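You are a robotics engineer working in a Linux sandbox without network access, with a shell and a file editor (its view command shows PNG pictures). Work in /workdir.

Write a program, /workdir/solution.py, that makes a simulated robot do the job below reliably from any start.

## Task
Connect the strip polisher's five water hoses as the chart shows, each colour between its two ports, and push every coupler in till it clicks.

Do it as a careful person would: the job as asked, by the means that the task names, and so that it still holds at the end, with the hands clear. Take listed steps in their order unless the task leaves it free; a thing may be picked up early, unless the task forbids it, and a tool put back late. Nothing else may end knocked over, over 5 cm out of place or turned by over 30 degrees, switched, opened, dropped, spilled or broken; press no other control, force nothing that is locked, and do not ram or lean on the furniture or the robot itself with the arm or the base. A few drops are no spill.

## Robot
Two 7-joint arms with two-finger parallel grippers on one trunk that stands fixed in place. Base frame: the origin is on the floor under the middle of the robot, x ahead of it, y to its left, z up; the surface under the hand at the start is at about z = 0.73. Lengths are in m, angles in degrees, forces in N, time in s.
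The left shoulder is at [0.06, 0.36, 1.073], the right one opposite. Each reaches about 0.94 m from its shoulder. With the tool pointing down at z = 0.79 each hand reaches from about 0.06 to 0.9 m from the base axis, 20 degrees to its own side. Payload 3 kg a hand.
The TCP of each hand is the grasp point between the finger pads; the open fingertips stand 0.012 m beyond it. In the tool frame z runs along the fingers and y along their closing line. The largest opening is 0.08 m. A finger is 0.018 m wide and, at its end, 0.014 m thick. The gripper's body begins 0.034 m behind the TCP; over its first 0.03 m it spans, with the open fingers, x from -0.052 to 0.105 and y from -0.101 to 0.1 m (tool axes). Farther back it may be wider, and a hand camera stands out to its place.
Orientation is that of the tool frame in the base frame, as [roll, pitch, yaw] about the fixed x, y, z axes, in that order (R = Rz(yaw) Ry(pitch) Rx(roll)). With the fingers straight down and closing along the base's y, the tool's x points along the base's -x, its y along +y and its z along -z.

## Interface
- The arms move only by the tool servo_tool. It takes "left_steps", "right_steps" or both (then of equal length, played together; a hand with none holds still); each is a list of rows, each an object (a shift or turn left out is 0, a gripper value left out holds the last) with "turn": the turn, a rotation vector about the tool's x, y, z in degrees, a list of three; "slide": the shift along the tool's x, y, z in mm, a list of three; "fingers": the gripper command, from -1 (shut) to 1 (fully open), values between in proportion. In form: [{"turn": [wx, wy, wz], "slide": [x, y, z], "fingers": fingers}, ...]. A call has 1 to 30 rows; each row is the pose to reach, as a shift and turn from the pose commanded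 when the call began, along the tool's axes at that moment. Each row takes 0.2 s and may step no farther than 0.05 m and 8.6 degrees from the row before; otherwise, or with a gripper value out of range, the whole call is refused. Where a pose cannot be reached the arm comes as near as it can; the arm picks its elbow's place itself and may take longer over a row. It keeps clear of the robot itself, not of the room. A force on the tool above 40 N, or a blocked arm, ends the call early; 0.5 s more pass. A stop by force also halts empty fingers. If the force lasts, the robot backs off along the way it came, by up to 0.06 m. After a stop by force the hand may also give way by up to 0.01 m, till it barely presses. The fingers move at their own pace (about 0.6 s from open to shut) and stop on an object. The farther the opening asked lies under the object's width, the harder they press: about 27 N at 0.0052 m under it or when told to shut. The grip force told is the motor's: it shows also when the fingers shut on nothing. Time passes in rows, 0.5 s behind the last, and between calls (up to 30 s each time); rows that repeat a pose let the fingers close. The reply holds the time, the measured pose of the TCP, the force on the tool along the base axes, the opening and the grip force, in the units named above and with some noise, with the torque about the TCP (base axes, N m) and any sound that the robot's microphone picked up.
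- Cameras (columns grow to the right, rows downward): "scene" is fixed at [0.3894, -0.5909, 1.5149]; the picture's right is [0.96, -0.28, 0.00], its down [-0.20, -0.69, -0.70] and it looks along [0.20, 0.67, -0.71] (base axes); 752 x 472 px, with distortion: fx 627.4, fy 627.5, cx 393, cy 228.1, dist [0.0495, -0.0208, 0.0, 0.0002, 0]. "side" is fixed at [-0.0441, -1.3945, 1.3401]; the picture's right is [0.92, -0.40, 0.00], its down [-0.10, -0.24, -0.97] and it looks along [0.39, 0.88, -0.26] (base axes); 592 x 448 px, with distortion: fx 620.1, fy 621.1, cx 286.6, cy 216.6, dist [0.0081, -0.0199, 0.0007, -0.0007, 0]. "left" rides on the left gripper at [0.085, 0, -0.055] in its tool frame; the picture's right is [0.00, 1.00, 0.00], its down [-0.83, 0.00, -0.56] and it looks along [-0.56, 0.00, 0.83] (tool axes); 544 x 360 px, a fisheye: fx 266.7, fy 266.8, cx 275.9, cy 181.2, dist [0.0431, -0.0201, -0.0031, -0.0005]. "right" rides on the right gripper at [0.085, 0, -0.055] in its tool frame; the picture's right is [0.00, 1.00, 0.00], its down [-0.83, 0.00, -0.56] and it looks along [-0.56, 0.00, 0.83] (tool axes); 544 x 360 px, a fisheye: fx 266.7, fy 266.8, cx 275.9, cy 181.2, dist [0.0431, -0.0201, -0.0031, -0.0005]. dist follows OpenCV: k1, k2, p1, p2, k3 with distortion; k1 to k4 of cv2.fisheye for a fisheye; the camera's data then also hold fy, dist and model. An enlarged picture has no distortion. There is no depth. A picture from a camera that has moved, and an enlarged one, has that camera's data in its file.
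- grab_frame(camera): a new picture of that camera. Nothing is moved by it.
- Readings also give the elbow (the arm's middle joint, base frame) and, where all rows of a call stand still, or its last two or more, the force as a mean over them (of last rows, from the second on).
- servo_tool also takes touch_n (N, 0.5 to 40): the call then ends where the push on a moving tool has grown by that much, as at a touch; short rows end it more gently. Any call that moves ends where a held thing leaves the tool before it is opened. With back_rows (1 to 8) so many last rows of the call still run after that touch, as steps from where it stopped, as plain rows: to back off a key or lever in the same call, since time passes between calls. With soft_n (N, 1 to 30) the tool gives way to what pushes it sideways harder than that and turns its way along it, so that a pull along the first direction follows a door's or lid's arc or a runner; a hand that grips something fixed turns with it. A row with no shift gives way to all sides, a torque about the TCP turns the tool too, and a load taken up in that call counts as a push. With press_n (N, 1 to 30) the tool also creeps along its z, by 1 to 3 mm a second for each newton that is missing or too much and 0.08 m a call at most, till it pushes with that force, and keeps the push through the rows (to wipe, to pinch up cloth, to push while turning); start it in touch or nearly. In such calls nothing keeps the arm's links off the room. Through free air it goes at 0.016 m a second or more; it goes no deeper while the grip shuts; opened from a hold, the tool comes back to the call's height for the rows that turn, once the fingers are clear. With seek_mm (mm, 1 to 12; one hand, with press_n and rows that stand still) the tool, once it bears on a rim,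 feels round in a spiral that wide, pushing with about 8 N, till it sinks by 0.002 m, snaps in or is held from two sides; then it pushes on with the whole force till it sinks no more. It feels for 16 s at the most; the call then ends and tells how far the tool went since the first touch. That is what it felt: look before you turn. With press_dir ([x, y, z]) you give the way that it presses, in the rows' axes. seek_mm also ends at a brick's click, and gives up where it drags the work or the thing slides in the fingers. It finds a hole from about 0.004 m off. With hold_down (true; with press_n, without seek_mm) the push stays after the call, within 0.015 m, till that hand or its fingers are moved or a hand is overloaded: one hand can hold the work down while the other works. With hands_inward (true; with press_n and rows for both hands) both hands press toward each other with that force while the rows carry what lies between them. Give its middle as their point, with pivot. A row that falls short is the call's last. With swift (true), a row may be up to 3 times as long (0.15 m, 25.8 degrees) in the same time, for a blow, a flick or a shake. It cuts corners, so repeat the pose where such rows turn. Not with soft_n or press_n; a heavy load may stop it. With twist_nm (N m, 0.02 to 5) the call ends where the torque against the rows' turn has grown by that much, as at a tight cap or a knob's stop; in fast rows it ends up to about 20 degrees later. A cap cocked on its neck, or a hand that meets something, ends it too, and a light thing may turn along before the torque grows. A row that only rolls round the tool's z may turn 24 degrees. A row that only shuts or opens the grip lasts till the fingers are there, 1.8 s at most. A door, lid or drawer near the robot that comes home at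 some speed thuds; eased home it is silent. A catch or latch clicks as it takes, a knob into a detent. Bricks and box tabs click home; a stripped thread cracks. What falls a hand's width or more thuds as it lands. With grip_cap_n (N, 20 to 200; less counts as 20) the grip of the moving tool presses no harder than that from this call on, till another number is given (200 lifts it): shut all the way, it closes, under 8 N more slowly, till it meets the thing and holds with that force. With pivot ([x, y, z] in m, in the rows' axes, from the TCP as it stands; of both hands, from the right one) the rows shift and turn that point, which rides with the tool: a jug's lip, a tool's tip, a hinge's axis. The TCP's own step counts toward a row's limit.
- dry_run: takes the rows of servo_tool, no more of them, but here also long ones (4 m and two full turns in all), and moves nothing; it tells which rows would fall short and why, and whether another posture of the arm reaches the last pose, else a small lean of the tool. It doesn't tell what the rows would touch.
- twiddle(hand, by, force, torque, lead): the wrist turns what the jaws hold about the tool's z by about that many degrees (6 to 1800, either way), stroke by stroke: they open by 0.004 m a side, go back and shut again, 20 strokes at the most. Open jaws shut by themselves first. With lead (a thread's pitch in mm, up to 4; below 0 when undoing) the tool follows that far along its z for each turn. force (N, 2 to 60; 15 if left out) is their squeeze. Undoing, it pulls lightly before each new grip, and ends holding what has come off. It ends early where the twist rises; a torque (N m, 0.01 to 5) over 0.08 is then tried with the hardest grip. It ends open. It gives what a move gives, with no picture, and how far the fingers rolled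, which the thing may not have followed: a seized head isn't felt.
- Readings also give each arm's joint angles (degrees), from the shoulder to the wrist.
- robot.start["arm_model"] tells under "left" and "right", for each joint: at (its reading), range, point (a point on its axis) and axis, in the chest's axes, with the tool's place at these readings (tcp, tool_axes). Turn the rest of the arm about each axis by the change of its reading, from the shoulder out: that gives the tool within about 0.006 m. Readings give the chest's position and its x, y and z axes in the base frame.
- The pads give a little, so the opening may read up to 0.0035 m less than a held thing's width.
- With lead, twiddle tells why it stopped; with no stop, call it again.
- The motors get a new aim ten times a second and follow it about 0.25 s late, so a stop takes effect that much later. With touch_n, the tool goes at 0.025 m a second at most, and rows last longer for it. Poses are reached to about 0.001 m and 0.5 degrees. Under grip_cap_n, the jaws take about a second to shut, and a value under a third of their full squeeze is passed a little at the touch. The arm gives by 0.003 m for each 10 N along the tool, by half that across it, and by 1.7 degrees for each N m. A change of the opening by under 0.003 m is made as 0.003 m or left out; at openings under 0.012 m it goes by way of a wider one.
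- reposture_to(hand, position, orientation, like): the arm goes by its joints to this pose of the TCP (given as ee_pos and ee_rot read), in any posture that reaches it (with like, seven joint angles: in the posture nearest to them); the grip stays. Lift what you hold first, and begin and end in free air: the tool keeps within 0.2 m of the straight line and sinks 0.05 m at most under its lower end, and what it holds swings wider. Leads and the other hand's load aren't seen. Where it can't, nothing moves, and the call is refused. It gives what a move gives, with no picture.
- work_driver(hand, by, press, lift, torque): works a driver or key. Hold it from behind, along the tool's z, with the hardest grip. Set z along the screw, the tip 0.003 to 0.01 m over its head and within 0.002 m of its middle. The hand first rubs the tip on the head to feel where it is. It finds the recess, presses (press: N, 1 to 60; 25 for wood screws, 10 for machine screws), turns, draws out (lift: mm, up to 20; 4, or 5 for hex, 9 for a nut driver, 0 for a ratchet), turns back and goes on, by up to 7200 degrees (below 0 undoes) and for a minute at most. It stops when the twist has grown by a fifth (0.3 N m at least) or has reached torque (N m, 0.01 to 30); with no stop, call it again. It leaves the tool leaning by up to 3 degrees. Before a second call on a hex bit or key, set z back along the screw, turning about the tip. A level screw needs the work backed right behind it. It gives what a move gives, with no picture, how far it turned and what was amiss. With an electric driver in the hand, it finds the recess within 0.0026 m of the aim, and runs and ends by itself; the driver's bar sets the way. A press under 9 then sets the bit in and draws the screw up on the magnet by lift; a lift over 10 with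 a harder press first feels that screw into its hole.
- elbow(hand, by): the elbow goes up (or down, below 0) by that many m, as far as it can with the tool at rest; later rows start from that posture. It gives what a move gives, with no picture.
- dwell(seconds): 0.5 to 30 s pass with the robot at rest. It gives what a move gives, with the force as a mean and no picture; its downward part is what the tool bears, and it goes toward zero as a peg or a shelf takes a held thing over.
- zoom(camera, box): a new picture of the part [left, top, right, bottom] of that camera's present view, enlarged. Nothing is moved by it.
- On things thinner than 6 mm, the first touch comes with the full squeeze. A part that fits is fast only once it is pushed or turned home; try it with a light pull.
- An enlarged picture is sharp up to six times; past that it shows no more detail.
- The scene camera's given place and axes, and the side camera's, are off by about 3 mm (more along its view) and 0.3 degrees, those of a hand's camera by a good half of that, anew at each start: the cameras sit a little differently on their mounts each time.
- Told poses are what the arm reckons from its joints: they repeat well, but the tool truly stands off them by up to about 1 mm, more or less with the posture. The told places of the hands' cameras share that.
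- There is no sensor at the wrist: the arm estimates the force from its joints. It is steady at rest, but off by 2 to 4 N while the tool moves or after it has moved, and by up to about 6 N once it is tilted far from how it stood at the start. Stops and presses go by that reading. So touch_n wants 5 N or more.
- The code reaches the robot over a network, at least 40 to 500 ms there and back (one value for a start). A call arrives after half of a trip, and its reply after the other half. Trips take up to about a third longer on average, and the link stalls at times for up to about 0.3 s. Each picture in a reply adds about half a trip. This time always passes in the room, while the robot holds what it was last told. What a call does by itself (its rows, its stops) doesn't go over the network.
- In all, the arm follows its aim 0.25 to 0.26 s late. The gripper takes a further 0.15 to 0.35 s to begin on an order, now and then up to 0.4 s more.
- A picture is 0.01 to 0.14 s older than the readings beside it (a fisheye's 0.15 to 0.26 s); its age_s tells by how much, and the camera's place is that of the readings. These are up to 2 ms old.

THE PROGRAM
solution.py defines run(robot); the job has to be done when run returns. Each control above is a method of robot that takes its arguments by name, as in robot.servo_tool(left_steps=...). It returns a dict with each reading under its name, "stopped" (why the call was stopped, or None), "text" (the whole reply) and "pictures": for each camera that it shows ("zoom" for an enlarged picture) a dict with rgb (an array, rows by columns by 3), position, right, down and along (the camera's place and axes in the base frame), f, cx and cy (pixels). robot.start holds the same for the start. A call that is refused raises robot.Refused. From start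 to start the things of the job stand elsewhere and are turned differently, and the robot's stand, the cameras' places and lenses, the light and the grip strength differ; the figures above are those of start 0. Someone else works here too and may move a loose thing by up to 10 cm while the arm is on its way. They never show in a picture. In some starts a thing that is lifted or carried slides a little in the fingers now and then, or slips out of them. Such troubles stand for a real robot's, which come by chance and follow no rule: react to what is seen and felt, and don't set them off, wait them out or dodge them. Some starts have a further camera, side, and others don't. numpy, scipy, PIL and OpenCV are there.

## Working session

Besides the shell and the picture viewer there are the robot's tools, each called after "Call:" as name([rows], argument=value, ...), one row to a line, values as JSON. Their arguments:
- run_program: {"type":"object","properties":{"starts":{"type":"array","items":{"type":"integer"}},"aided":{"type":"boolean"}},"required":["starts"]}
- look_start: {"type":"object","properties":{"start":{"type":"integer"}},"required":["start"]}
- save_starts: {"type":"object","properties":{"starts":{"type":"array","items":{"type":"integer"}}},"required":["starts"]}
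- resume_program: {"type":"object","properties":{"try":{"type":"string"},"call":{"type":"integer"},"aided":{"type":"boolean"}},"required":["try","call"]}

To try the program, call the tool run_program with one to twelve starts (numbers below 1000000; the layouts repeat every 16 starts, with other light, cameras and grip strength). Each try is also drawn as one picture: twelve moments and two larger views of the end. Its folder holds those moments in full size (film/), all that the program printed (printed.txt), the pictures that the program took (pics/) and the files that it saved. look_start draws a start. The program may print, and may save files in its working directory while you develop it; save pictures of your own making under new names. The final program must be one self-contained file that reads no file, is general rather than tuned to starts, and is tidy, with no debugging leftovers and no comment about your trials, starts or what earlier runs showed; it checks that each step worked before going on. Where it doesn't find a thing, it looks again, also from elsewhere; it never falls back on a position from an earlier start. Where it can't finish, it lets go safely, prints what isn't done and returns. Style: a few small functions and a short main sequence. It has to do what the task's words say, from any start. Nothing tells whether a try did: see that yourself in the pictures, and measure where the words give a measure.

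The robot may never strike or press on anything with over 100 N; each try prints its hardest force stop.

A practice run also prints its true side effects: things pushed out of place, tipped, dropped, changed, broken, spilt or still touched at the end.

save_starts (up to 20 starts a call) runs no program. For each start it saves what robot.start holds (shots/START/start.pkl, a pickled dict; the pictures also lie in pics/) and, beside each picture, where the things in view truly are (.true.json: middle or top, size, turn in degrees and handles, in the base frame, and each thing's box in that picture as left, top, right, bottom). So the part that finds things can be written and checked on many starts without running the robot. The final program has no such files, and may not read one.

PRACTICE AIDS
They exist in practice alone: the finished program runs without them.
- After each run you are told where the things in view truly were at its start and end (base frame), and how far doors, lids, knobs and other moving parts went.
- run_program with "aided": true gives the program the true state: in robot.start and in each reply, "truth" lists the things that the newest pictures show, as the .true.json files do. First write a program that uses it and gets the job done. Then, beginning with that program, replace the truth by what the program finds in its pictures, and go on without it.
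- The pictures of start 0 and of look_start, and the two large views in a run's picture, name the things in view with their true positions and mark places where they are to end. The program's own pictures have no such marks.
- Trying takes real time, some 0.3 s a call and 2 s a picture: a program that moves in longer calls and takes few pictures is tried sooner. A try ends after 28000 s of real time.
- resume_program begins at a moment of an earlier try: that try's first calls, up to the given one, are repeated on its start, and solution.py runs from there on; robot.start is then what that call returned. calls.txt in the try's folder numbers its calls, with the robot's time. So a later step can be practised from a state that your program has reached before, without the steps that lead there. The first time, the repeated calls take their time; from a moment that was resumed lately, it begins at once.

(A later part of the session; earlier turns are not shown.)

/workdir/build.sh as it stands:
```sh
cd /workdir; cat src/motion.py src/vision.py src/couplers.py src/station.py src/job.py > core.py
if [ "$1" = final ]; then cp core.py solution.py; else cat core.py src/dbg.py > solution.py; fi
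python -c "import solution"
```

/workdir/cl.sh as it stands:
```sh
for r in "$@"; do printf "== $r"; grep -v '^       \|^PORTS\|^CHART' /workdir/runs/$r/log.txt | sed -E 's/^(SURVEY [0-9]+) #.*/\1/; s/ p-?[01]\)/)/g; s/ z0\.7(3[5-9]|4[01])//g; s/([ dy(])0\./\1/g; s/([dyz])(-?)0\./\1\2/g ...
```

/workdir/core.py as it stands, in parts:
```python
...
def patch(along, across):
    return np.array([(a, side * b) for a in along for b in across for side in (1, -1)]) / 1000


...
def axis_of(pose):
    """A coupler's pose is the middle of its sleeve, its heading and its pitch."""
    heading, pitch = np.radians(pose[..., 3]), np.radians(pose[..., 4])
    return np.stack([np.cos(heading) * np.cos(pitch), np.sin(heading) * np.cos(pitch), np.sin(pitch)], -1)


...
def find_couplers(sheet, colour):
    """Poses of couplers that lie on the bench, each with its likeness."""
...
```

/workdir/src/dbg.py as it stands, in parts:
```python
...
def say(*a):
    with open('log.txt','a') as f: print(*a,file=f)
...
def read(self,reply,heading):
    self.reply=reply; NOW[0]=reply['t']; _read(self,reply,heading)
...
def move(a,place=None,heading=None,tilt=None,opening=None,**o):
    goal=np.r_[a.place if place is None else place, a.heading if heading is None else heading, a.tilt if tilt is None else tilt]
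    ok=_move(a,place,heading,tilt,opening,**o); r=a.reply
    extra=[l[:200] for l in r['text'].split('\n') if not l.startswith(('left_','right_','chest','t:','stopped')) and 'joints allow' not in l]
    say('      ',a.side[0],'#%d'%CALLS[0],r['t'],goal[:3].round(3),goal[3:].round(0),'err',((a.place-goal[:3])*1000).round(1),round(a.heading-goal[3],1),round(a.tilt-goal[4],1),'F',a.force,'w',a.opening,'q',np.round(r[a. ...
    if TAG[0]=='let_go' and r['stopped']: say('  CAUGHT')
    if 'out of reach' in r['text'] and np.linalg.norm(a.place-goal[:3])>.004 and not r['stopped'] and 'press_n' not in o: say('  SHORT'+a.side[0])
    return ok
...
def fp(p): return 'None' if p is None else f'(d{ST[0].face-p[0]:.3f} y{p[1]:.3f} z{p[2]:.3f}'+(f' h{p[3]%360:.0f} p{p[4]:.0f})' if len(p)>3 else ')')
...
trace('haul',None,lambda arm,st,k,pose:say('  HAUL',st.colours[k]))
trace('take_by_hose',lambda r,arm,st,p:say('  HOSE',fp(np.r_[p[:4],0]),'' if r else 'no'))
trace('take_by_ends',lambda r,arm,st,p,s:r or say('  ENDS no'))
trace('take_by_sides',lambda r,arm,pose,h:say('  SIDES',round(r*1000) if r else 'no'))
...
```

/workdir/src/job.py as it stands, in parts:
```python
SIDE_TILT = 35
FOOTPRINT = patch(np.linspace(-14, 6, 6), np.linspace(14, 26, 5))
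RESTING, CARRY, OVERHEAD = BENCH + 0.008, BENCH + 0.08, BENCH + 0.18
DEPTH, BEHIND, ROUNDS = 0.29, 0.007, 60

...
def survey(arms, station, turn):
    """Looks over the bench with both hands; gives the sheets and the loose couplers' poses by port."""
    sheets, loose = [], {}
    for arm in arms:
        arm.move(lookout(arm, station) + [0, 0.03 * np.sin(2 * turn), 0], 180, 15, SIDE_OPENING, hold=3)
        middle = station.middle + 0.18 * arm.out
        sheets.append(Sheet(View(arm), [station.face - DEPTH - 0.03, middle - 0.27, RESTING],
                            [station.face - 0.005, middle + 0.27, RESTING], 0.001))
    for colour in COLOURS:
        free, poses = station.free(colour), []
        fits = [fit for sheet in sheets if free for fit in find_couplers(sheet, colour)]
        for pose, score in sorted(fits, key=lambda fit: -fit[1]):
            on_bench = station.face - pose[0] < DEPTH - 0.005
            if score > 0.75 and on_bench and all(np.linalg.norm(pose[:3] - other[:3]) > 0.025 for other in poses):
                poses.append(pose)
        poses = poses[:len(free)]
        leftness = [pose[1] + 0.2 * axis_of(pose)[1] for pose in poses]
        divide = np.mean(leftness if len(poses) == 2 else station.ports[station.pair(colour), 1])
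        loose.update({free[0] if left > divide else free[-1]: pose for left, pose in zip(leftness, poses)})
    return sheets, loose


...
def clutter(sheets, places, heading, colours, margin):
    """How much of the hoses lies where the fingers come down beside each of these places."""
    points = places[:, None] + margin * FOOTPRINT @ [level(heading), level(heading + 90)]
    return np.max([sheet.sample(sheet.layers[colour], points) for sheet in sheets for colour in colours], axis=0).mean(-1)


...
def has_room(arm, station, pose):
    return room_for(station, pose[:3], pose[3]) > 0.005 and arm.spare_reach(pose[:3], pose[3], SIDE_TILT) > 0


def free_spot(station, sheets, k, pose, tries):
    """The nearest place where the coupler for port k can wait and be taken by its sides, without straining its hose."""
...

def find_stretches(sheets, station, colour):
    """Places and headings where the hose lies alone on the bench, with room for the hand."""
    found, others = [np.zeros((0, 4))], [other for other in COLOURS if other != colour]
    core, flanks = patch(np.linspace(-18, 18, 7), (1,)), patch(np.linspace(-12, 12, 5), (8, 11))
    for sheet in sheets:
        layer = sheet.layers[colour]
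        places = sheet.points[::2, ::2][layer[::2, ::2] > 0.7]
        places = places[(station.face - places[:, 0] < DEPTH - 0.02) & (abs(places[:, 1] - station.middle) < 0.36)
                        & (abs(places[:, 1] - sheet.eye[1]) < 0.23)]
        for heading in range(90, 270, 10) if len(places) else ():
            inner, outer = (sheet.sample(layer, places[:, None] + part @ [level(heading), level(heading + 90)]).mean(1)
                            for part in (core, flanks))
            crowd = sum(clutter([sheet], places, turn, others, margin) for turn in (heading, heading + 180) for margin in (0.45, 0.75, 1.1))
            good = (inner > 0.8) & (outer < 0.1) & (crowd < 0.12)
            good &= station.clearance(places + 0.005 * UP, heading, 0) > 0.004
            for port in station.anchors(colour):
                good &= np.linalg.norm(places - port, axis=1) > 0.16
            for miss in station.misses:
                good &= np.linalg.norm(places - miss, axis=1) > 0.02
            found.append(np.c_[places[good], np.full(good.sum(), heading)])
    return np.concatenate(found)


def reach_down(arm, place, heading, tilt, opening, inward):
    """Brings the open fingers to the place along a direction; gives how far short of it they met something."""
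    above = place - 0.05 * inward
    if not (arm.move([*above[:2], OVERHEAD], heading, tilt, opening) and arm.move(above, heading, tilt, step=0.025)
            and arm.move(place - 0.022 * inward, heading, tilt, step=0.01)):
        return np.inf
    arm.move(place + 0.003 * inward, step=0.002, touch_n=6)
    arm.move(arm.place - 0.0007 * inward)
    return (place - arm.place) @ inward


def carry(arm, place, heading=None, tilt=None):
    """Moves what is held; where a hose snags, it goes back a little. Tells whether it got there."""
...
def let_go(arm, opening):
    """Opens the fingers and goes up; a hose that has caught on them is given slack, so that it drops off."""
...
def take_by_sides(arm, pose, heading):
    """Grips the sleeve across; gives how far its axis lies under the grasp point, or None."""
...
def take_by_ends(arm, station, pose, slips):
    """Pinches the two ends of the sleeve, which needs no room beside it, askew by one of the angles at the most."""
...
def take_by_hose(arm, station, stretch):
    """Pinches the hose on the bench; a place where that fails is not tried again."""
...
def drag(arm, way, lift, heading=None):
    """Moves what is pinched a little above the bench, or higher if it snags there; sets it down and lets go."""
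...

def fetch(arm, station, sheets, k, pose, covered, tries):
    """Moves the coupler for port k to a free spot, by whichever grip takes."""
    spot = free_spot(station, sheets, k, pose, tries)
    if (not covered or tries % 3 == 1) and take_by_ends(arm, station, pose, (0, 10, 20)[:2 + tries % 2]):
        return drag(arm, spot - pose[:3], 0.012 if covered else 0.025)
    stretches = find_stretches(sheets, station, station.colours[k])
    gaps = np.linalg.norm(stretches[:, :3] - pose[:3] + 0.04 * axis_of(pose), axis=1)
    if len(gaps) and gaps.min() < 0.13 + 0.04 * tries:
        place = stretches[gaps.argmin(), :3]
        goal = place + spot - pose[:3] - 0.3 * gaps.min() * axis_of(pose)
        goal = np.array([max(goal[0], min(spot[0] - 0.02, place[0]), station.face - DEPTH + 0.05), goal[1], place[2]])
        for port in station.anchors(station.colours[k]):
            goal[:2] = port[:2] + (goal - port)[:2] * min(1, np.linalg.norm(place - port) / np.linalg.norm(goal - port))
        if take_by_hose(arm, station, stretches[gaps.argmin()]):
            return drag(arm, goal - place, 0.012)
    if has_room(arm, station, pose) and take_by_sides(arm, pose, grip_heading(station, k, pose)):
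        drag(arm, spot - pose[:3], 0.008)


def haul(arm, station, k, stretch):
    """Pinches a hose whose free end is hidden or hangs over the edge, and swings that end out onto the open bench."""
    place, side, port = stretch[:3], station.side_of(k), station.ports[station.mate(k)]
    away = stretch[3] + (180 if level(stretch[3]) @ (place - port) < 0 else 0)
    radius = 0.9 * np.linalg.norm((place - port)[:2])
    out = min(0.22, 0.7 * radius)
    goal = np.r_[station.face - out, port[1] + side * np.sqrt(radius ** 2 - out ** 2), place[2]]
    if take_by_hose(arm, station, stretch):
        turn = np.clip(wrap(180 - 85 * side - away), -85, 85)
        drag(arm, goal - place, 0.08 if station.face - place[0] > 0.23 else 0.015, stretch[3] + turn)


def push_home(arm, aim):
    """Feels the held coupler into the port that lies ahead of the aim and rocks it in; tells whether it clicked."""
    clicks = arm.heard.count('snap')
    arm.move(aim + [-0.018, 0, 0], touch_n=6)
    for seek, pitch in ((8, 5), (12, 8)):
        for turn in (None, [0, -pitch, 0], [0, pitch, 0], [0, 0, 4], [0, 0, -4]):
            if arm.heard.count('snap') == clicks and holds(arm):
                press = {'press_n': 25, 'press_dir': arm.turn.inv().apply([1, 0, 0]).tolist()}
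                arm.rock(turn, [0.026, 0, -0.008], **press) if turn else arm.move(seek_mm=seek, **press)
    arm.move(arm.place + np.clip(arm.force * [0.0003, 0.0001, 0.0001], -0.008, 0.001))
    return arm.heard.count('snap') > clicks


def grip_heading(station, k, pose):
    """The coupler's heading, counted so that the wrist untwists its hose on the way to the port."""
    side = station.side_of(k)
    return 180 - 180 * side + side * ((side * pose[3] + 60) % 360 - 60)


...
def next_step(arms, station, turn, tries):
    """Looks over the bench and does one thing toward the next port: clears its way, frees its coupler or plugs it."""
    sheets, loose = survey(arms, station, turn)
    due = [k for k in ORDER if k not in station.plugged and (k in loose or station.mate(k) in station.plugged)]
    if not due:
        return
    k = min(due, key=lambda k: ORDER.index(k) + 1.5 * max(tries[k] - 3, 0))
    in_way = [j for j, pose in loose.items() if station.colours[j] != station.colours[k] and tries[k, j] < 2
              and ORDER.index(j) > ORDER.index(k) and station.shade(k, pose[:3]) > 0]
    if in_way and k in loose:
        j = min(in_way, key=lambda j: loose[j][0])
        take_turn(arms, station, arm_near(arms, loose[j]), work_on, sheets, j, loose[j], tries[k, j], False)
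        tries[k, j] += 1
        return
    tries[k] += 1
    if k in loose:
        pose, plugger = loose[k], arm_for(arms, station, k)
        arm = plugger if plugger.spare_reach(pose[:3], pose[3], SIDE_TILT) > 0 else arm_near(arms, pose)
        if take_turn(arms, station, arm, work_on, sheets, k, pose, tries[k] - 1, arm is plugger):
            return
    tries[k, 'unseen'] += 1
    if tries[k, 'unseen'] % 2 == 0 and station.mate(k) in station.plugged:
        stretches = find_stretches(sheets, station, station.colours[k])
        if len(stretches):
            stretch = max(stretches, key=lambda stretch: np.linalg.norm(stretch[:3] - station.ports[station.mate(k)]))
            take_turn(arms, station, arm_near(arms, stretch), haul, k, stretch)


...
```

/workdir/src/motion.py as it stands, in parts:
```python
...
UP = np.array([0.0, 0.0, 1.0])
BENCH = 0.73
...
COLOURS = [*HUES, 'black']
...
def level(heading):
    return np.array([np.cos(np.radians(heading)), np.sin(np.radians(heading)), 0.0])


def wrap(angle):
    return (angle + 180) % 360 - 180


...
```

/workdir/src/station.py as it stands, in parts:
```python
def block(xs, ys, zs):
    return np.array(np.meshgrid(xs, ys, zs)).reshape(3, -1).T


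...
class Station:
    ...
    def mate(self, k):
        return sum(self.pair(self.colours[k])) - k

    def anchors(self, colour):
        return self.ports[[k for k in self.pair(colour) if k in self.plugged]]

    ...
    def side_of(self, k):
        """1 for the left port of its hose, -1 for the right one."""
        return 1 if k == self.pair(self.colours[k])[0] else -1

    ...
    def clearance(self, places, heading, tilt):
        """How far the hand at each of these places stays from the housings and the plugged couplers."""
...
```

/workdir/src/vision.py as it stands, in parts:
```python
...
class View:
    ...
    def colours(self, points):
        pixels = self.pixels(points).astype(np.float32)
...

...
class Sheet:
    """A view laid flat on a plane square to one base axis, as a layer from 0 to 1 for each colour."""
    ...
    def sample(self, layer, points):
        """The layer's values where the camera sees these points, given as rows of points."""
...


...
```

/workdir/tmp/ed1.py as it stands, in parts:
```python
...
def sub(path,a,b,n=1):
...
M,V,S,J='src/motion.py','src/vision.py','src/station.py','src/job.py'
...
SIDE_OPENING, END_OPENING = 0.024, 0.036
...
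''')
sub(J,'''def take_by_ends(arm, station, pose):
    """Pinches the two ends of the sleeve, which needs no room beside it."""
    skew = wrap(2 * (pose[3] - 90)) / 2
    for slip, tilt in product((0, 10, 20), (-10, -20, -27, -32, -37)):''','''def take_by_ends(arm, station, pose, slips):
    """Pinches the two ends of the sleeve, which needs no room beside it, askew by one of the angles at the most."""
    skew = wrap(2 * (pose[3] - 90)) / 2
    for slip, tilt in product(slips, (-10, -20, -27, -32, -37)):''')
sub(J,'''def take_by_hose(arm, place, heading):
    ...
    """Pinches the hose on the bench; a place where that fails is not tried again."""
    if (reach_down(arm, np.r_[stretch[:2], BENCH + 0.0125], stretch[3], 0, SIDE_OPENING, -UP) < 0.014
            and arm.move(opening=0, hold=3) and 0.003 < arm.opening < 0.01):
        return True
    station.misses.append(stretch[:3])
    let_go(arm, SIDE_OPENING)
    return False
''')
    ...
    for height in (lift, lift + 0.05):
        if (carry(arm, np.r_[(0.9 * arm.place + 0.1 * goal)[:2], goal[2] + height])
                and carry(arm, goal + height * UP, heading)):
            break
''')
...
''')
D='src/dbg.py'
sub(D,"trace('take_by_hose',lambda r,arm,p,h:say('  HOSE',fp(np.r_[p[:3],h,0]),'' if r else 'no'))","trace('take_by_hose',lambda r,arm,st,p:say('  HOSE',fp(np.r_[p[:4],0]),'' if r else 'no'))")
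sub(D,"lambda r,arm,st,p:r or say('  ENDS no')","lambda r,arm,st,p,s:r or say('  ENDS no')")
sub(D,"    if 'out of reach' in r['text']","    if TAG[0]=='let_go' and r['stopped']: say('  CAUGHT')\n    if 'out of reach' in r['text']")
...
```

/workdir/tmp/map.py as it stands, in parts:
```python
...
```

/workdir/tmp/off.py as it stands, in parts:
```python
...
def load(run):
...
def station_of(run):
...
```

View /workdir/tmp/a.png

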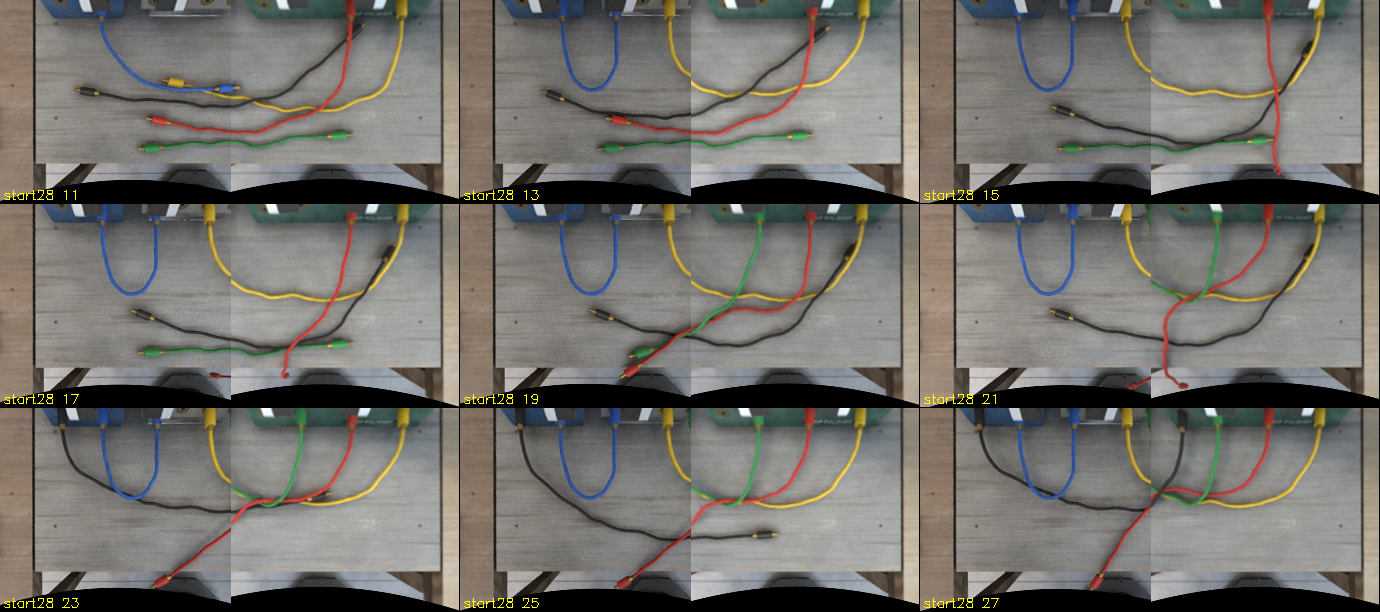

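```bash
cd /workdir && cat > tmp/ed2.py <<'E'
exec(open('tmp/ed1.py').read().split("sub(M,")[0])
s=open(J).read()
a=s.index('def find_stretches'); b=s.index('def reach_down')
s=s[:a]+'''def lone_hose(sheet, station, colour):
    """Gives, heading by heading, the places where a hose runs that way on the bench and may be pinched."""
    layer = sheet.layers[colour]
    places = sheet.points[::2, ::2][layer[::2, ::2] > 0.7]
    good = (station.face - places[:, 0] < DEPTH - 0.02) & (abs(places[:, 1] - station.middle) < 0.36)
    good &= abs(places[:, 1] - sheet.eye[1]) < 0.23
    for shunned, gap in [(port, 0.16) for port in station.anchors(colour)] + [(miss, 0.02) for miss in station.misses]:
        good &= np.linalg.norm(places - shunned, axis=1) > gap
    for heading in range(90, 270, 10) if good.any() else ():
        core, flanks = (sheet.sample(layer, places[good, None] + part @ [level(heading), level(heading + 90)]).mean(1)
                        for part in (HOSE_CORE, HOSE_FLANKS))
        yield heading, places[good][(core > 0.8) & (flanks < 0.1)]


def find_stretches(sheets, station, colour):
    """Where the hand has room to pinch a hose: rows of the place, the hand's heading and how far that is askew."""
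    found, others = [np.zeros((0, 5))], [other for other in COLOURS if other != colour]
    for sheet in sheets:
        for along, places in lone_hose(sheet, station, colour):
            for skew in (0, 20, 40) if len(places) else ():
                heading = along + np.clip(180 - along, -skew, skew)
                crowd = sum(clutter([sheet], places, turn, others, margin + skew / 100)
                            for turn in (heading, heading + 180) for margin in (0.45 - skew / 100, 0.75, 1.1))
                good = (crowd < 0.12) & (station.clearance(places + 0.005 * UP, heading, -skew / 4) > 0.004)
                found.append(np.c_[places[good], np.tile([heading, skew], (good.sum(), 1))])
    return np.concatenate(found)


def pull_goal(station, colour, place, pose, spot):
    """Where to take a pinched place of a hose, so that its coupler follows to the spot and is not shoved at the ports."""
    goals = block(station.face - np.arange(0.08, DEPTH - 0.05, 0.005), place[1] + np.arange(-0.15, 0.15, 0.005), [RESTING])
    ahead = pose[:3] - place
    limits = [(goals - place) @ ahead * max(ahead[0], 0) / (ahead @ ahead)]
    limits += [np.linalg.norm(goals - port, axis=1) - np.linalg.norm(place - port) for port in station.anchors(colour)]
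    cost = np.linalg.norm(goals - spot + 1.2 * ahead, axis=1) + 0.5 * np.maximum(station.face - 0.2 - goals[:, 0], 0)
    return goals[np.argmin(cost + 10 * np.maximum(limits, 0).sum(0))]


'''+s[b:]
a=s.index('def fetch'); b=s.index('def push_home')
s=s[:a]+'''def fetch(arm, station, sheets, k, pose, covered, tries):
    """Moves the coupler for port k to a free spot, by whichever grip takes."""
    spot = free_spot(station, sheets, k, pose, tries)
    if (not covered or tries % 3 == 1) and take_by_ends(arm, station, pose):
        return drag(arm, spot - pose[:3], 0.012 if covered else 0.025)
    stretches = find_stretches(sheets, station, station.colours[k])
    gaps = np.linalg.norm(stretches[:, :3] - pose[:3] + 0.04 * axis_of(pose), axis=1) + 0.0006 * stretches[:, 4]
    if len(gaps) and gaps.min() < 0.1 + 0.05 * tries:
        stretch = stretches[gaps.argmin()]
        if take_by_hose(arm, station, stretch):
            return drag(arm, pull_goal(station, station.colours[k], stretch[:3], pose, spot) - stretch[:3], 0.012)
    if has_room(arm, station, pose) and take_by_sides(arm, pose, grip_heading(station, k, pose)):
        drag(arm, spot - pose[:3], 0.008)


def haul(arm, station, k, stretch):
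    """Pinches a hose whose free end is hidden or hangs over the edge, and swings that end out onto the open bench."""
    place, side, port = stretch[:3], station.side_of(k), station.ports[station.mate(k)]
    away = stretch[3] + (180 if level(stretch[3]) @ (place - port) < 0 else 0)
    at_edge = station.face - place[0] > DEPTH - 0.06
    radius = (0.82 if at_edge else 0.9) * np.linalg.norm((place - port)[:2])
    out = min(0.19 if at_edge else 0.22, 0.7 * radius)
    goal = np.r_[station.face - out, port[1] + side * np.sqrt(radius ** 2 - out ** 2), place[2]]
    if take_by_hose(arm, station, stretch):
        turn = np.clip(wrap(180 - 90 * side - away), -90, 90)
        drag(arm, goal - place, 0.14 if at_edge else 0.015, stretch[3] + turn)


'''+s[b:]
open(J,'w').write(s)
sub(J,'''FOOTPRINT = patch(np.linspace(-14, 6, 6), np.linspace(14, 26, 5))
''','''FOOTPRINT = patch(np.linspace(-14, 6, 6), np.linspace(14, 26, 5))
HOSE_CORE, HOSE_FLANKS = patch(np.linspace(-18, 18, 7), (1,)), patch(np.linspace(-12, 12, 5), (8, 11))
''')
sub(J,'''def take_by_ends(arm, station, pose, slips):
    """Pinches the two ends of the sleeve, which needs no room beside it, askew by one of the angles at the most."""''','''def take_by_ends(arm, station, pose):
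    """Pinches the two ends of the sleeve, which needs no room beside it."""''')
sub(J,"product(slips,","product((0, 10),")
sub(J,'''    if (reach_down(arm, np.r_[stretch[:2], BENCH + 0.0125], stretch[3], 0, SIDE_OPENING, -UP) < 0.014
            and arm.move(opening=0, hold=3) and 0.003 < arm.opening < 0.01):
        return True
    station.misses.append(stretch[:3])
    let_go(arm, SIDE_OPENING)
''','''    heading, skew = stretch[3:]
    opening = SIDE_OPENING + 0.0004 * skew
    if (reach_down(arm, np.r_[stretch[:2], BENCH + 0.0125], heading, -skew / 4, opening, -UP) < 0.008
            and arm.move(opening=0, hold=3) and 0.003 < arm.opening < 0.01 + 0.0002 * skew):
        return True
    station.misses.append(stretch[:3])
    let_go(arm, opening)
''')
sub(J,'''        if (carry(arm, np.r_[(0.9 * arm.place + 0.1 * goal)[:2], goal[2] + height])
                and carry(arm, goal + height * UP, heading)):
''','''        climb = arm.place + (0.1 + 2 * lift) * (goal - arm.place)
        if carry(arm, np.r_[climb[:2], goal[2] + height]) and carry(arm, goal + height * UP, heading):
''')
sub(J,'''            on_bench = station.face - pose[0] < DEPTH - 0.005
''','''            on_bench = colour != 'black' or station.face - pose[0] < DEPTH - 0.005
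''')
sub(J,"tries[k, j] < 2","tries[k, j] < 3")
sub(J,'''key=lambda stretch: np.linalg.norm(stretch[:3] - station.ports[station.mate(k)]))''','''key=lambda stretch: np.linalg.norm(stretch[:3] - station.ports[station.mate(k)]) - stretch[4] / 500)''')
D='src/dbg.py'
sub(D,"lambda r,arm,st,p,s:r or say('  ENDS no')","lambda r,arm,st,p:r or say('  ENDS no')")
sub(D,"fp(np.r_[p[:4],0]),'' if r else 'no')","fp(np.r_[p[:4],0]),f'k{p[4]:.0f}' if p[4] else '','' if r else 'no')")
E
python tmp/ed2.py && sh build.sh && cat > tmp/t3.py <<'E'
exec(open('/workdir/tmp/off.py').read())
import time
for run,i,col in (('020_start28',0,'black'),('020_start28',1,'black'),('019_start28',1,'black'),('020_start9',0,'blue'),('020_start9',7,'blue')):
    st=station_of(run); V=[v for v in load(run) if v.tag=='survey']
    for far in (-.005,.008):
        sheets=[Sheet(v,[st.face-DEPTH-.03,st.middle+.18*o-.27,RESTING],[st.face+far,st.middle+.18*o+.27,RESTING],.001) for v,o in zip(V[2*i:2*i+2],(1,-1))]
        fits=sorted([f for s in sheets for f in find_couplers(s,col) if st.face-f[0][0]<.2],key=lambda f:-f[1])
        print(run,i,far,[(round(float(sc),2),round(float(st.face-p[0]),3),round(float(p[1]),3),round(p[3])) for p,sc in fits[:4]])
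    pose=min([p for p,sc in fits[:4]],key=lambda p:-p[0]); t=time.time()
    S=find_stretches(sheets,st,col); gaps=np.linalg.norm(S[:,:3]-pose[:3]+.04*axis_of(pose),axis=1)+.0006*S[:,4]; s=S[gaps.argmin()]
    spot=free_spot(st,sheets,6 if col=='black' else 1,pose,0)
    print('   ',len(S),round(gaps.min(),3),st.face-s[0],s[1:],'spot',spot-pose[:3],'way',pull_goal(st,col,s[:3],pose,spot)-s[:3],round(time.time()-t,2))
E
python tmp/t3.py
```

```text
020_start28 0 -0.005 [(1.25, 0.146, 0.504, 98), (1.15, 0.035, -0.035, 298), (0.62, 0.131, 0.259, 265), (0.61, 0.129, 0.255, 89)]
020_start28 0 0.008 [(1.25, 0.146, 0.504, 98), (1.15, 0.035, -0.035, 298), (0.62, 0.131, 0.259, 265), (0.61, 0.129, 0.255, 89)]
    270 0.025 0.053999999999999715 [  0.0015   0.738  160.      40.    ] spot [-0.1573 -0.104   0.    ] way [-0.161 -0.085  0.   ] 0.4
020_start28 1 -0.005 [(1.3, 0.145, 0.499, 95), (0.77, 0.085, 0.132, 288), (0.69, 0.087, 0.136, 290)]
020_start28 1 0.008 [(1.3, 0.145, 0.499, 95), (0.92, 0.022, -0.045, 289), (0.77, 0.085, 0.132, 288), (0.69, 0.087, 0.136, 290)]
    347 0.063 0.05199999999999971 [  0.0275   0.738  160.      40.    ] spot [-0.17  -0.096  0.   ] way [-0.173 -0.07   0.   ] 0.44
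019_start28 1 -0.005 [(1.29, 0.145, 0.5, 96), (1.03, 0.022, -0.044, 290), (0.77, 0.085, 0.132, 288), (0.68, 0.086, 0.138, 289)]
019_start28 1 0.008 [(1.29, 0.145, 0.5, 96), (1.0, 0.022, -0.044, 290), (0.77, 0.085, 0.132, 288), (0.68, 0.086, 0.138, 289)]
    360 0.064 0.05199999999999971 [  0.0295   0.738  160.      40.    ] spot [-0.1704 -0.096   0.    ] way [-0.173 -0.07   0.   ] 0.55
020_start9 0 -0.005 [(1.25, 0.082, 0.009, 256), (1.19, 0.014, 0.313, 80), (0.59, 0.05, 0.171, 250), (0.56, 0.018, 0.275, 254)]
020_start9 0 0.008 [(1.25, 0.082, 0.009, 256), (1.14, 0.014, 0.313, 79), (0.59, 0.05, 0.171, 250), (0.56, 0.018, 0.275, 254)]Traceback (most recent call last):
  File "/workdir/tmp/t3.py", line 10, in <module>
    S=find_stretches(sheets,st,col); gaps=np.linalg.norm(S[:,:3]-pose[:3]+.04*axis_of(pose),axis=1)+.0006*S[:,4]; s=S[gaps.argmin()]
                                                                                                                      ~~~~~~~~~~~^^
ValueError: attempt to get argmin of an empty sequence
```

```bash
cd /workdir && sed -i "s/\[station.face - 0.005, middle + 0.27, RESTING\]/[station.face + 0.008, middle + 0.27, RESTING]/" src/job.py && sh build.sh && sed -i "s/for run,i,col in (.*/for run,i,col in (('020_start9',7,'blue'),):/" tmp/t3.py && python tmp/t3.py
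```

```text
020_start9 7 -0.005 [(1.18, 0.031, 0.283, 51), (0.53, 0.082, 0.221, 42)]
020_start9 7 0.008 [(1.18, 0.031, 0.283, 51), (0.53, 0.082, 0.221, 42), (0.5, -0.004, 0.369, 270), (0.5, 0.001, 0.402, 457)]
    177 0.179 0.05599999999999972 [  0.254   0.738 200.     20.   ] spot [-0.1284  0.02    0.    ] way [-0.139 -0.005  0.   ] 0.52
```

Call:
run_program(starts=[9,28,1,2,5,8])

```text
start 9: the program ran to its end; ended at 1072 s after 518 calls; force stops 1, the hardest at 40 N; side effects: none; picture: runs/021_start9/film.png
truly, at the start (base frame, m): blue hose middle [0.679, 0.161, 0.738]; blue coupler middle [0.714, 0.315, 0.738], turned 169.0 degrees; blue coupler middle [0.647, 0.007, 0.738], turned -15.0 degrees; yellow hose middle [0.667, 0.121, 0.734]; yellow coupler middle [0.692, 0.391, 0.738], turned -14.0 degrees; yellow coupler middle [0.645, -0.149, 0.738], turned -12.0 degrees; red hose middle [0.591, 0.07, 0.734]; red coupler middle [0.582, 0.322, 0.738], turned -1.0 degrees; red coupler middle [0.597, -0.183, 0.738], turned 0.0 degrees; black hose middle [0.505, 0.111, 0.734]; black coupler middle [0.478, 0.392, 0.738], turned 0.0 degrees; black coupler middle [0.532, -0.17, 0.738], turned 1.0 degrees; green hose middle [0.481, 0.074, 0.734]; green coupler middle [0.469, 0.256, 0.738], turned -1.0 degrees; green coupler middle [0.495, -0.108, 0.738], turned -2.0 degrees
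truly, at the end (base frame, m): blue hose middle [0.632, 0.342, 0.775]; blue coupler middle [0.716, 0.387, 0.782], turned 88.0 degrees; blue coupler middle [0.716, 0.296, 0.782], turned 90.0 degrees; yellow hose middle [0.614, 0.023, 0.753]; yellow coupler middle [0.716, 0.208, 0.782], turned -17.0 degrees; yellow coupler middle [0.716, -0.164, 0.782], turned 147.0 degrees; red hose middle [0.616, 0.086, 0.76]; red coupler middle [0.716, 0.252, 0.782], turned 3.0 degrees; red coupler middle [0.716, -0.079, 0.782], turned 106.0 degrees; black hose middle [0.607, 0.259, 0.76]; black coupler middle [0.716, 0.454, 0.782], turned -112.0 degrees; black coupler middle [0.716, 0.069, 0.772], turned 21.0 degrees; green hose middle [0.625, 0.083, 0.765]; green coupler middle [0.716, 0.164, 0.782], turned -90.0 degrees; green coupler middle [0.716, 0.005, 0.782], turned -128.0 degrees; slotted rail middle [0.483, 0.72, 0.742], turned -89.0 degrees
END 1072.2 10

start 28: the program ran to its end; ended at 1023 s after 476 calls; force stops 1, the hardest at 40 N; side effects: none; picture: runs/021_start28/film.png
truly, at the start (base frame, m): blue hose middle [0.684, 0.259, 0.734]; blue coupler middle [0.67, 0.416, 0.738], turned -2.0 degrees; blue coupler middle [0.697, 0.102, 0.738], turned -1.0 degrees; yellow hose middle [0.643, 0.16, 0.734]; yellow coupler middle [0.63, 0.432, 0.738], turned 2.0 degrees; yellow coupler middle [0.64, -0.112, 0.738], turned -3.0 degrees; red hose middle [0.587, 0.079, 0.734]; red coupler middle [0.594, 0.332, 0.738], turned -3.0 degrees; red coupler middle [0.578, -0.173, 0.738], turned -3.0 degrees; black hose middle [0.615, 0.228, 0.735]; black coupler middle [0.582, 0.507, 0.738], turned 3.0 degrees; black coupler middle [0.694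, -0.037, 0.739], turned -60.0 degrees; green hose middle [0.486, 0.167, 0.734]; green coupler middle [0.475, 0.349, 0.738], turned -1.0 degrees; green coupler middle [0.5, -0.015, 0.738], turned -2.0 degrees
truly, at the end (base frame, m): blue hose middle [0.631, 0.391, 0.778]; blue coupler middle [0.716, 0.437, 0.782], turned -91.0 degrees; blue coupler middle [0.716, 0.346, 0.782], turned -90.0 degrees; yellow hose middle [0.615, 0.072, 0.753]; yellow coupler middle [0.716, 0.258, 0.782], turned -69.0 degrees; yellow coupler middle [0.716, -0.114, 0.782], turned 156.0 degrees; red hose middle [0.614, 0.134, 0.762]; red coupler middle [0.716, 0.302, 0.782], turned -78.0 degrees; red coupler middle [0.716, -0.029, 0.782], turned 131.0 degrees; black hose middle [0.607, 0.312, 0.754]; black coupler middle [0.716, 0.504, 0.782], turned -85.0 degrees; black coupler middle [0.716, 0.119, 0.772], turned 43.0 degrees; green hose middle [0.625, 0.13, 0.765]; green coupler middle [0.716, 0.214, 0.782], turned 13.0 degrees; green coupler middle [0.716, 0.055, 0.782], turned -100.0 degrees; slotted rail middle [0.483, 0.77, 0.742], turned -89.0 degrees
END 1023.0 10

start 1: the program ran to its end; ended at 1329 s after 695 calls; force stops 2, the hardest at 45 N; side effects: none; picture: runs/021_start1/film.png
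truly, at the start (base frame, m): blue hose middle [0.659, 0.238, 0.734]; blue coupler middle [0.664, 0.395, 0.738], turned -5.0 degrees; blue coupler middle [0.653, 0.081, 0.738], turned -4.0 degrees; yellow hose middle [0.672, 0.151, 0.734]; yellow coupler middle [0.699, 0.423, 0.738], turned -13.0 degrees; yellow coupler middle [0.643, -0.119, 0.738], turned -12.0 degrees; red hose middle [0.588, 0.086, 0.734]; red coupler middle [0.6, 0.338, 0.738], turned -7.0 degrees; red coupler middle [0.577, -0.166, 0.738], turned -3.0 degrees; black hose middle [0.609, 0.172, 0.736]; black coupler middle [0.65, 0.45, 0.738], turned -3.0 degrees; black coupler middle [0.547, -0.103, 0.738], turned 170.0 degrees; green hose middle [0.537, -0.036, 0.734]; green coupler middle [0.553, 0.146, 0.738], turned -6.0 degrees; green coupler middle [0.522, -0.218, 0.738], turned -8.0 degrees
truly, at the end (base frame, m): blue hose middle [0.632, 0.343, 0.769]; blue coupler middle [0.716, 0.386, 0.781], turned -47.0 degrees; blue coupler middle [0.716, 0.296, 0.782], turned -105.0 degrees; yellow hose middle [0.615, 0.023, 0.753]; yellow coupler middle [0.716, 0.208, 0.782], turned 72.0 degrees; yellow coupler middle [0.716, -0.164, 0.782], turned 160.0 degrees; red hose middle [0.617, 0.085, 0.762]; red coupler middle [0.716, 0.252, 0.782], turned 57.0 degrees; red coupler middle [0.716, -0.079, 0.782], turned 173.0 degrees; black hose middle [0.582, 0.265, 0.769]; black coupler middle [0.715, 0.453, 0.782], turned 94.0 degrees; black coupler middle [0.432, 0.157, 0.676], turned -5.0 degrees; green hose middle [0.638, 0.121, 0.776]; green coupler middle [0.713, 0.165, 0.782], turned 100.0 degrees; green coupler middle [0.714, 0.007, 0.782], turned -92.0 degrees; slotted rail middle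 [0.483, 0.72, 0.742], turned -89.0 degrees
Not done: black, port 6.
END 1328.7 9

start 2: the program ran to its end; ended at 1536 s after 674 calls; force stops 0; side effects: none; picture: runs/021_start2/film.png
truly, at the start (base frame, m): blue hose middle [0.657, 0.201, 0.734]; blue coupler middle [0.657, 0.358, 0.738], turned -7.0 degrees; blue coupler middle [0.656, 0.043, 0.738], turned -6.0 degrees; yellow hose middle [0.676, 0.066, 0.734]; yellow coupler middle [0.695, 0.338, 0.738], turned -8.0 degrees; yellow coupler middle [0.654, -0.205, 0.738], turned -12.0 degrees; red hose middle [0.548, 0.034, 0.736]; red coupler middle [0.588, 0.283, 0.738], turned -4.0 degrees; red coupler middle [0.489, -0.211, 0.738], turned -9.0 degrees; black hose middle [0.608, 0.168, 0.734]; black coupler middle [0.569, 0.448, 0.738], turned 8.0 degrees; black coupler middle [0.619, -0.114, 0.738], turned -3.0 degrees; green hose middle [0.542, 0.027, 0.734]; green coupler middle [0.5, 0.205, 0.738], turned 8.0 degrees; green coupler middle [0.593, -0.148, 0.738], turned 15.0 degrees
truly, at the end (base frame, m): blue hose middle [0.632, 0.342, 0.775]; blue coupler middle [0.716, 0.386, 0.782], turned 86.0 degrees; blue coupler middle [0.716, 0.296, 0.782], turned -85.0 degrees; yellow hose middle [0.615, 0.023, 0.753]; yellow coupler middle [0.716, 0.208, 0.782], turned -66.0 degrees; yellow coupler middle [0.716, -0.165, 0.782], turned 145.0 degrees; red hose middle [0.616, 0.085, 0.759]; red coupler middle [0.716, 0.252, 0.782], turned -52.0 degrees; red coupler middle [0.716, -0.08, 0.782], turned 147.0 degrees; black hose middle [0.61, 0.262, 0.759]; black coupler middle [0.716, 0.453, 0.782], turned 92.0 degrees; black coupler middle [0.716, 0.068, 0.772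], turned 89.0 degrees; green hose middle [0.624, 0.086, 0.772]; green coupler middle [0.716, 0.164, 0.782], turned 89.0 degrees; green coupler middle [0.716, 0.006, 0.782], turned 90.0 degrees; slotted rail middle [0.483, 0.72, 0.742], turned -89.0 degrees
END 1536.3 10

start 5: the program ran to its end; ended at 1855 s after 789 calls; force stops 1, the hardest at 40 N; side effects: none; picture: runs/021_start5/film.png
truly, at the start (base frame, m): blue hose middle [0.653, 0.276, 0.734]; blue coupler middle [0.652, 0.433, 0.738], turned -7.0 degrees; blue coupler middle [0.653, 0.118, 0.738], turned -6.0 degrees; yellow hose middle [0.571, 0.209, 0.734]; yellow coupler middle [0.563, 0.481, 0.738], turned -5.0 degrees; yellow coupler middle [0.576, -0.063, 0.738], turned -4.0 degrees; red hose middle [0.529, 0.235, 0.734]; red coupler middle [0.52, 0.487, 0.738], turned -1.0 degrees; red coupler middle [0.537, -0.018, 0.738], turned 0.0 degrees; black hose middle [0.468, 0.177, 0.734]; black coupler middle [0.435, 0.457, 0.738], turned -1.0 degrees; black coupler middle [0.503, -0.104, 0.738], turned 5.0 degrees; green hose middle [0.464, 0.163, 0.737]; green coupler middle [0.544, 0.326, 0.739], turned -129.0 degrees; green coupler middle [0.42, -0.012, 0.738], turned 2.0 degrees
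truly, at the end (base frame, m): blue hose middle [0.581, 0.441, 0.775]; blue coupler middle [0.666, 0.486, 0.782], turned -90.0 degrees; blue coupler middle [0.666, 0.396, 0.782], turned -90.0 degrees; yellow hose middle [0.564, 0.126, 0.76]; yellow coupler middle [0.666, 0.308, 0.782], turned -76.0 degrees; yellow coupler middle [0.666, -0.065, 0.782], turned -166.0 degrees; red hose middle [0.569, 0.188, 0.76]; red coupler middle [0.666, 0.352, 0.782], turned -5.0 degrees; red coupler middle [0.666, 0.02, 0.782], turned 161.0 degrees; black hose middle [0.557, 0.359, 0.761]; black coupler middle [0.666, 0.554, 0.782], turned -66.0 degrees; black coupler middle [0.666, 0.168, 0.772], turned -22.0 degrees; green hose middle [0.575, 0.178, 0.764]; green coupler middle [0.666, 0.264, 0.782], turned -89.0 degrees; green coupler middle [0.665, 0.105, 0.781], turned -91.0 degrees; slotted rail middle [0.433, 0.82, 0.742], turned -89.0 degrees
END 1855.3 10

start 8: the program ran to its end; ended at 1061 s after 486 calls; force stops 0; side effects: none; picture: runs/021_start8/film.png
truly, at the start (base frame, m): blue hose middle [0.616, 0.106, 0.734]; blue coupler middle [0.601, 0.262, 0.738], turned 5.0 degrees; blue coupler middle [0.619, -0.052, 0.738], turned 0.0 degrees; yellow hose middle [0.597, 0.078, 0.734]; yellow coupler middle [0.587, 0.351, 0.738], turned -2.0 degrees; yellow coupler middle [0.613, -0.194, 0.738], turned -1.0 degrees; red hose middle [0.525, 0.072, 0.734]; red coupler middle [0.53, 0.324, 0.738], turned -4.0 degrees; red coupler middle [0.518, -0.181, 0.738], turned -3.0 degrees; black hose middle [0.434, 0.08, 0.734]; black coupler middle [0.426, 0.362, 0.738], turned -4.0 degrees; black coupler middle [0.442, -0.203, 0.738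], turned -3.0 degrees; green hose middle [0.461, 0.081, 0.734]; green coupler middle [0.46, 0.263, 0.738], turned -4.0 degrees; green coupler middle [0.464, -0.102, 0.738], turned -6.0 degrees
truly, at the end (base frame, m): blue hose middle [0.582, 0.341, 0.776]; blue coupler middle [0.666, 0.386, 0.782], turned 89.0 degrees; blue coupler middle [0.666, 0.296, 0.782], turned 90.0 degrees; yellow hose middle [0.565, 0.022, 0.754]; yellow coupler middle [0.666, 0.208, 0.782], turned 75.0 degrees; yellow coupler middle [0.666, -0.165, 0.782], turned 113.0 degrees; red hose middle [0.566, 0.085, 0.761]; red coupler middle [0.666, 0.252, 0.782], turned 18.0 degrees; red coupler middle [0.666, -0.08, 0.782], turned -153.0 degrees; black hose middle [0.557, 0.258, 0.76]; black coupler middle [0.666, 0.454, 0.782], turned -114.0 degrees; black coupler middle [0.666, 0.068, 0.772], turned 23.0 degrees; green hose middle [0.575, 0.083, 0.766]; green coupler middle [0.666, 0.164, 0.782], turned -112.0 degrees; green coupler middle [0.666, 0.005, 0.782], turned -118.0 degrees; slotted rail middle [0.433, 0.72, 0.742], turned -89.0 degrees
END 1061.3 10
```

```bash
cd /workdir && sh cl.sh 021_start1 | awk 'NF>1' ; python tmp/map.py 4 021_start1@0:32:2
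```

```text
== 021_start1
0 ASIDE yel d086 y-117 h264 r-23 D 66,-72
1 red d151 y-164 h267 S13 OK1
2 ASIDE blk d182 y-098 h264 D 62,0
3 yel d143 y-196 h258 S7 OK1
4 ASIDE red d128 y329 h81 D 80,-32
5 ASIDE yel d025 y290 h80 r-72 D 103,-40
6 ASIDE blk d067 y426 h70 r-23 COV58 
7 ASIDE blk d067 y426 h70 r-23 COV58 D 53,32
8 blue d063 y392 h78 r-33 D 73,20
9 blue d130 y411 h83 S14 OK1
10 ASIDE yel d161 y291 h89 D -37,-44
11 blue d178 y172 h263 S13 OK1
12 yel d121 y250 h74 S8 OK1
13 red d207 y298 h90 S9 OK1
14 grn d206 y-216 h264 S8 OK1
15 grn d249 y234 h112 S8 OK1
16 blk d108 y471 h98 r-2 D 44,12
17 blk d151 y470 h108 S10 OK1
19 HAUL blk HOSE d270 y063 h210 D -80,51
20 ASIDE blk NONE atd156 y399 h169 s0.34 
21 FORCE#499 blk NONE atd005 y135 h352 s0.14 HAUL blk HOSE d070 y127 h180 k20 no
23 HAUL blk HOSE d270 y225 h150 no
25 HAUL blk FORCE#545 HOSE d250 y221 h150 D -60,27
59 THUD 1322.0 END 1328.7 [0, 1, 2, 3, 4, 5, 7, 8, 9]
```

View /workdir/tmp/a.png

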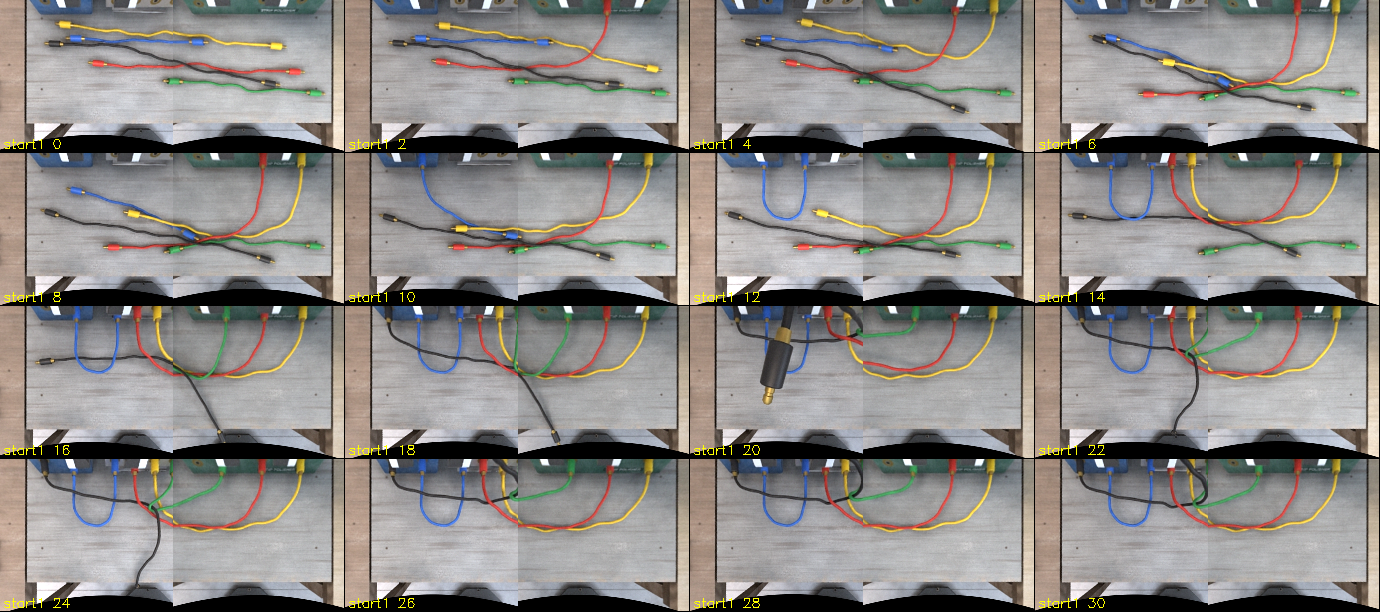

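```bash
cd /workdir && sh cl.sh 021_start5 021_start2 | awk 'NF>1' ; sh cl.sh 021_start9 021_start28 021_start8 | grep -E '==|SNAG|POP|THUD|False|FORCE|HAUL|SHORT|LOST|NONE|END|CAUGHT|no|HOSE'; python tmp/map.py 4 021_start5@8:32:2 021_start2@10:26:2
```

```text
== 021_start5
0 ASIDE blue d025 y119 h270 r-76 D 127,24
1 red d141 y-016 h272 S7 OK1
2 yel d102 y-062 h271 r1 D 22,-32
3 yel d123 y-095 h271 S7 OK1
4 ASIDE red d151 y437 h88 D 41,-68
5 ASIDE yel d105 y390 h80 r8 D 35,-40
6 blue d052 y422 h61 r-30 D 52,64
7 blue d105 y487 h65 S7 OK1
8 blue d205 y273 h259 S13 PUSH ok -14 n1
9 ASIDE grn d133 y299 h51 COV46 S14 D 55,56
10 yel d213 y380 h95 p-3 COV77 Sno yel d213 y380 h96 COV81 Sno
11 yel d213 y380 h95 p-3 COV81 ENDS no Sno
12 yel d202 y380 h97 p-3 COV112 Sno yel d202 y380 h97 COV116 Sno
13 yel d202 y380 h97 COV114 Sno
14 red d229 y391 h98 COV147 Sno red d229 y391 h98 COV134 Sno
15 red d229 y391 h98 COV119 D 11,-36
16 red d237 y355 z742 h100 Sno red d232 y357 h95 COV74 Sno
17 red d227 y357 h95 COV103 Sno
18 yel d204 y368 h94 COV114 Sno yel d204 y368 h94 p-3 COV112 D -52,-32
19 grn d285 y012 h260 S8 OK2
20 ASIDE grn d130 y373 h70 COV122 Sno
21 ASIDE grn d130 y372 h70 COV118 ENDS no Sno
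22 ASIDE grn d129 y369 h69 COV114 HOSE d142 y173 h130 D 13,-70 FORCE#606 THUD 1420.8
23 red d226 y362 h89 S13 OK2
24 yel d172 y349 h81 S9 OK2
25 grn d137 y373 h80 r-1 D 59,-32
26 grn d202 y346 h95 S9 OK2
27 blk d174 y-102 h279 S10 OK2
28 blk d279 y592 h98 S9 OK1 SEAT out [] END 1855.3 [0, 1, 2, 3, 4, 5, 6, 7, 8, 9]
== 021_start2
0 ASIDE blk d109 y-111 h267 r4 D 47,-96
1 red d238 y-208 h258 S8 OK1
2 ASIDE blk d158 y-188 h267 D 2,-20
3 ASIDE grn d136 y-145 h285 r3 D 64,-36
4 yel d074 y-201 h266 r-33 D 54,4
5 yel d129 y-198 h258 S8 OK1
6 ASIDE red d153 y318 h77 D 55,-20
7 ASIDE blk d112 y328 h78 D 8,120
8 ASIDE yel d023 y284 h70 r-67 D 125,-32
9 blue d069 y354 h78 r-27 D 67,32
10 blue d133 y386 z745 h83 S5 OK1
11 ASIDE yel d178 y289 h93 D 42,-12
12 blue d159 y166 h270 S11 OK1
13 ASIDE blk d170 y-107 h273 COV62 Sno
14 ASIDE blk d170 y-107 h274 COV62 ENDS no Sno
15 ASIDE blk d169 y-107 h275 COV61 Sno
16 yel d220 y275 z752 h96 p8 S11 OK2
17 red d227 y273 h83 COV95 Sno red d227 y272 h83 COV95 HOSE d232 y233 h260 D 3,-30
18 red d231 y246 h76 S14 OK1
19 grn d188 y-096 h258 COV106 Sno grn d188 y-096 h258 COV106 HOSE d178 y-053 h90 D 27,10
20 grn d213 y-086 h259 COV123 D 31,-4
21 grn d240 y-090 h255 S8 OK1
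22 grn d192 y267 h101 S8 OK1
23 blk d183 y-114 h254 S8 OK2
24 blk d106 y542 h85 r6 S9 OK2 SEAT out [] END 1536.3 [0, 1, 2, 3, 4, 5, 6, 7, 8, 9]
== 021_start9
7 blue d028 y286 h50 r-41 ENDS no HOSE d056 y255 h200 k20 D 84,75 FORCE#198 CAUGHT THUD 411.1
11 yel d192 y284 h93 Sno yel d192 y284 h93 D -24,-24
16 HAUL grn HOSE d270 y069 h160 D -111,98
19 blk d265 y504 h95 S8 OK1 SEAT out [] END 1072.2 [0, 1, 2, 3, 4, 5, 6, 7, 8, 9]
== 021_start28
0 ASIDE blk d034 y-034 h298 r-49 ENDS no HOSE d054 y002 h160 k40 no
11 yel d115 y300 h72 FORCE#309 S7 OK1
16 blk d113 y592 h81 S11 OK2 SEAT out [] END 1023.0 [0, 1, 2, 3, 4, 5, 6, 7, 8, 9]
== 021_start8
9 blue d197 y186 h257 S13 PUSH False -14 0 6 n10
16 blk d268 y500 h96 S8 OK1 SEAT out [] END 1061.3 [0, 1, 2, 3, 4, 5, 6, 7, 8, 9]
```

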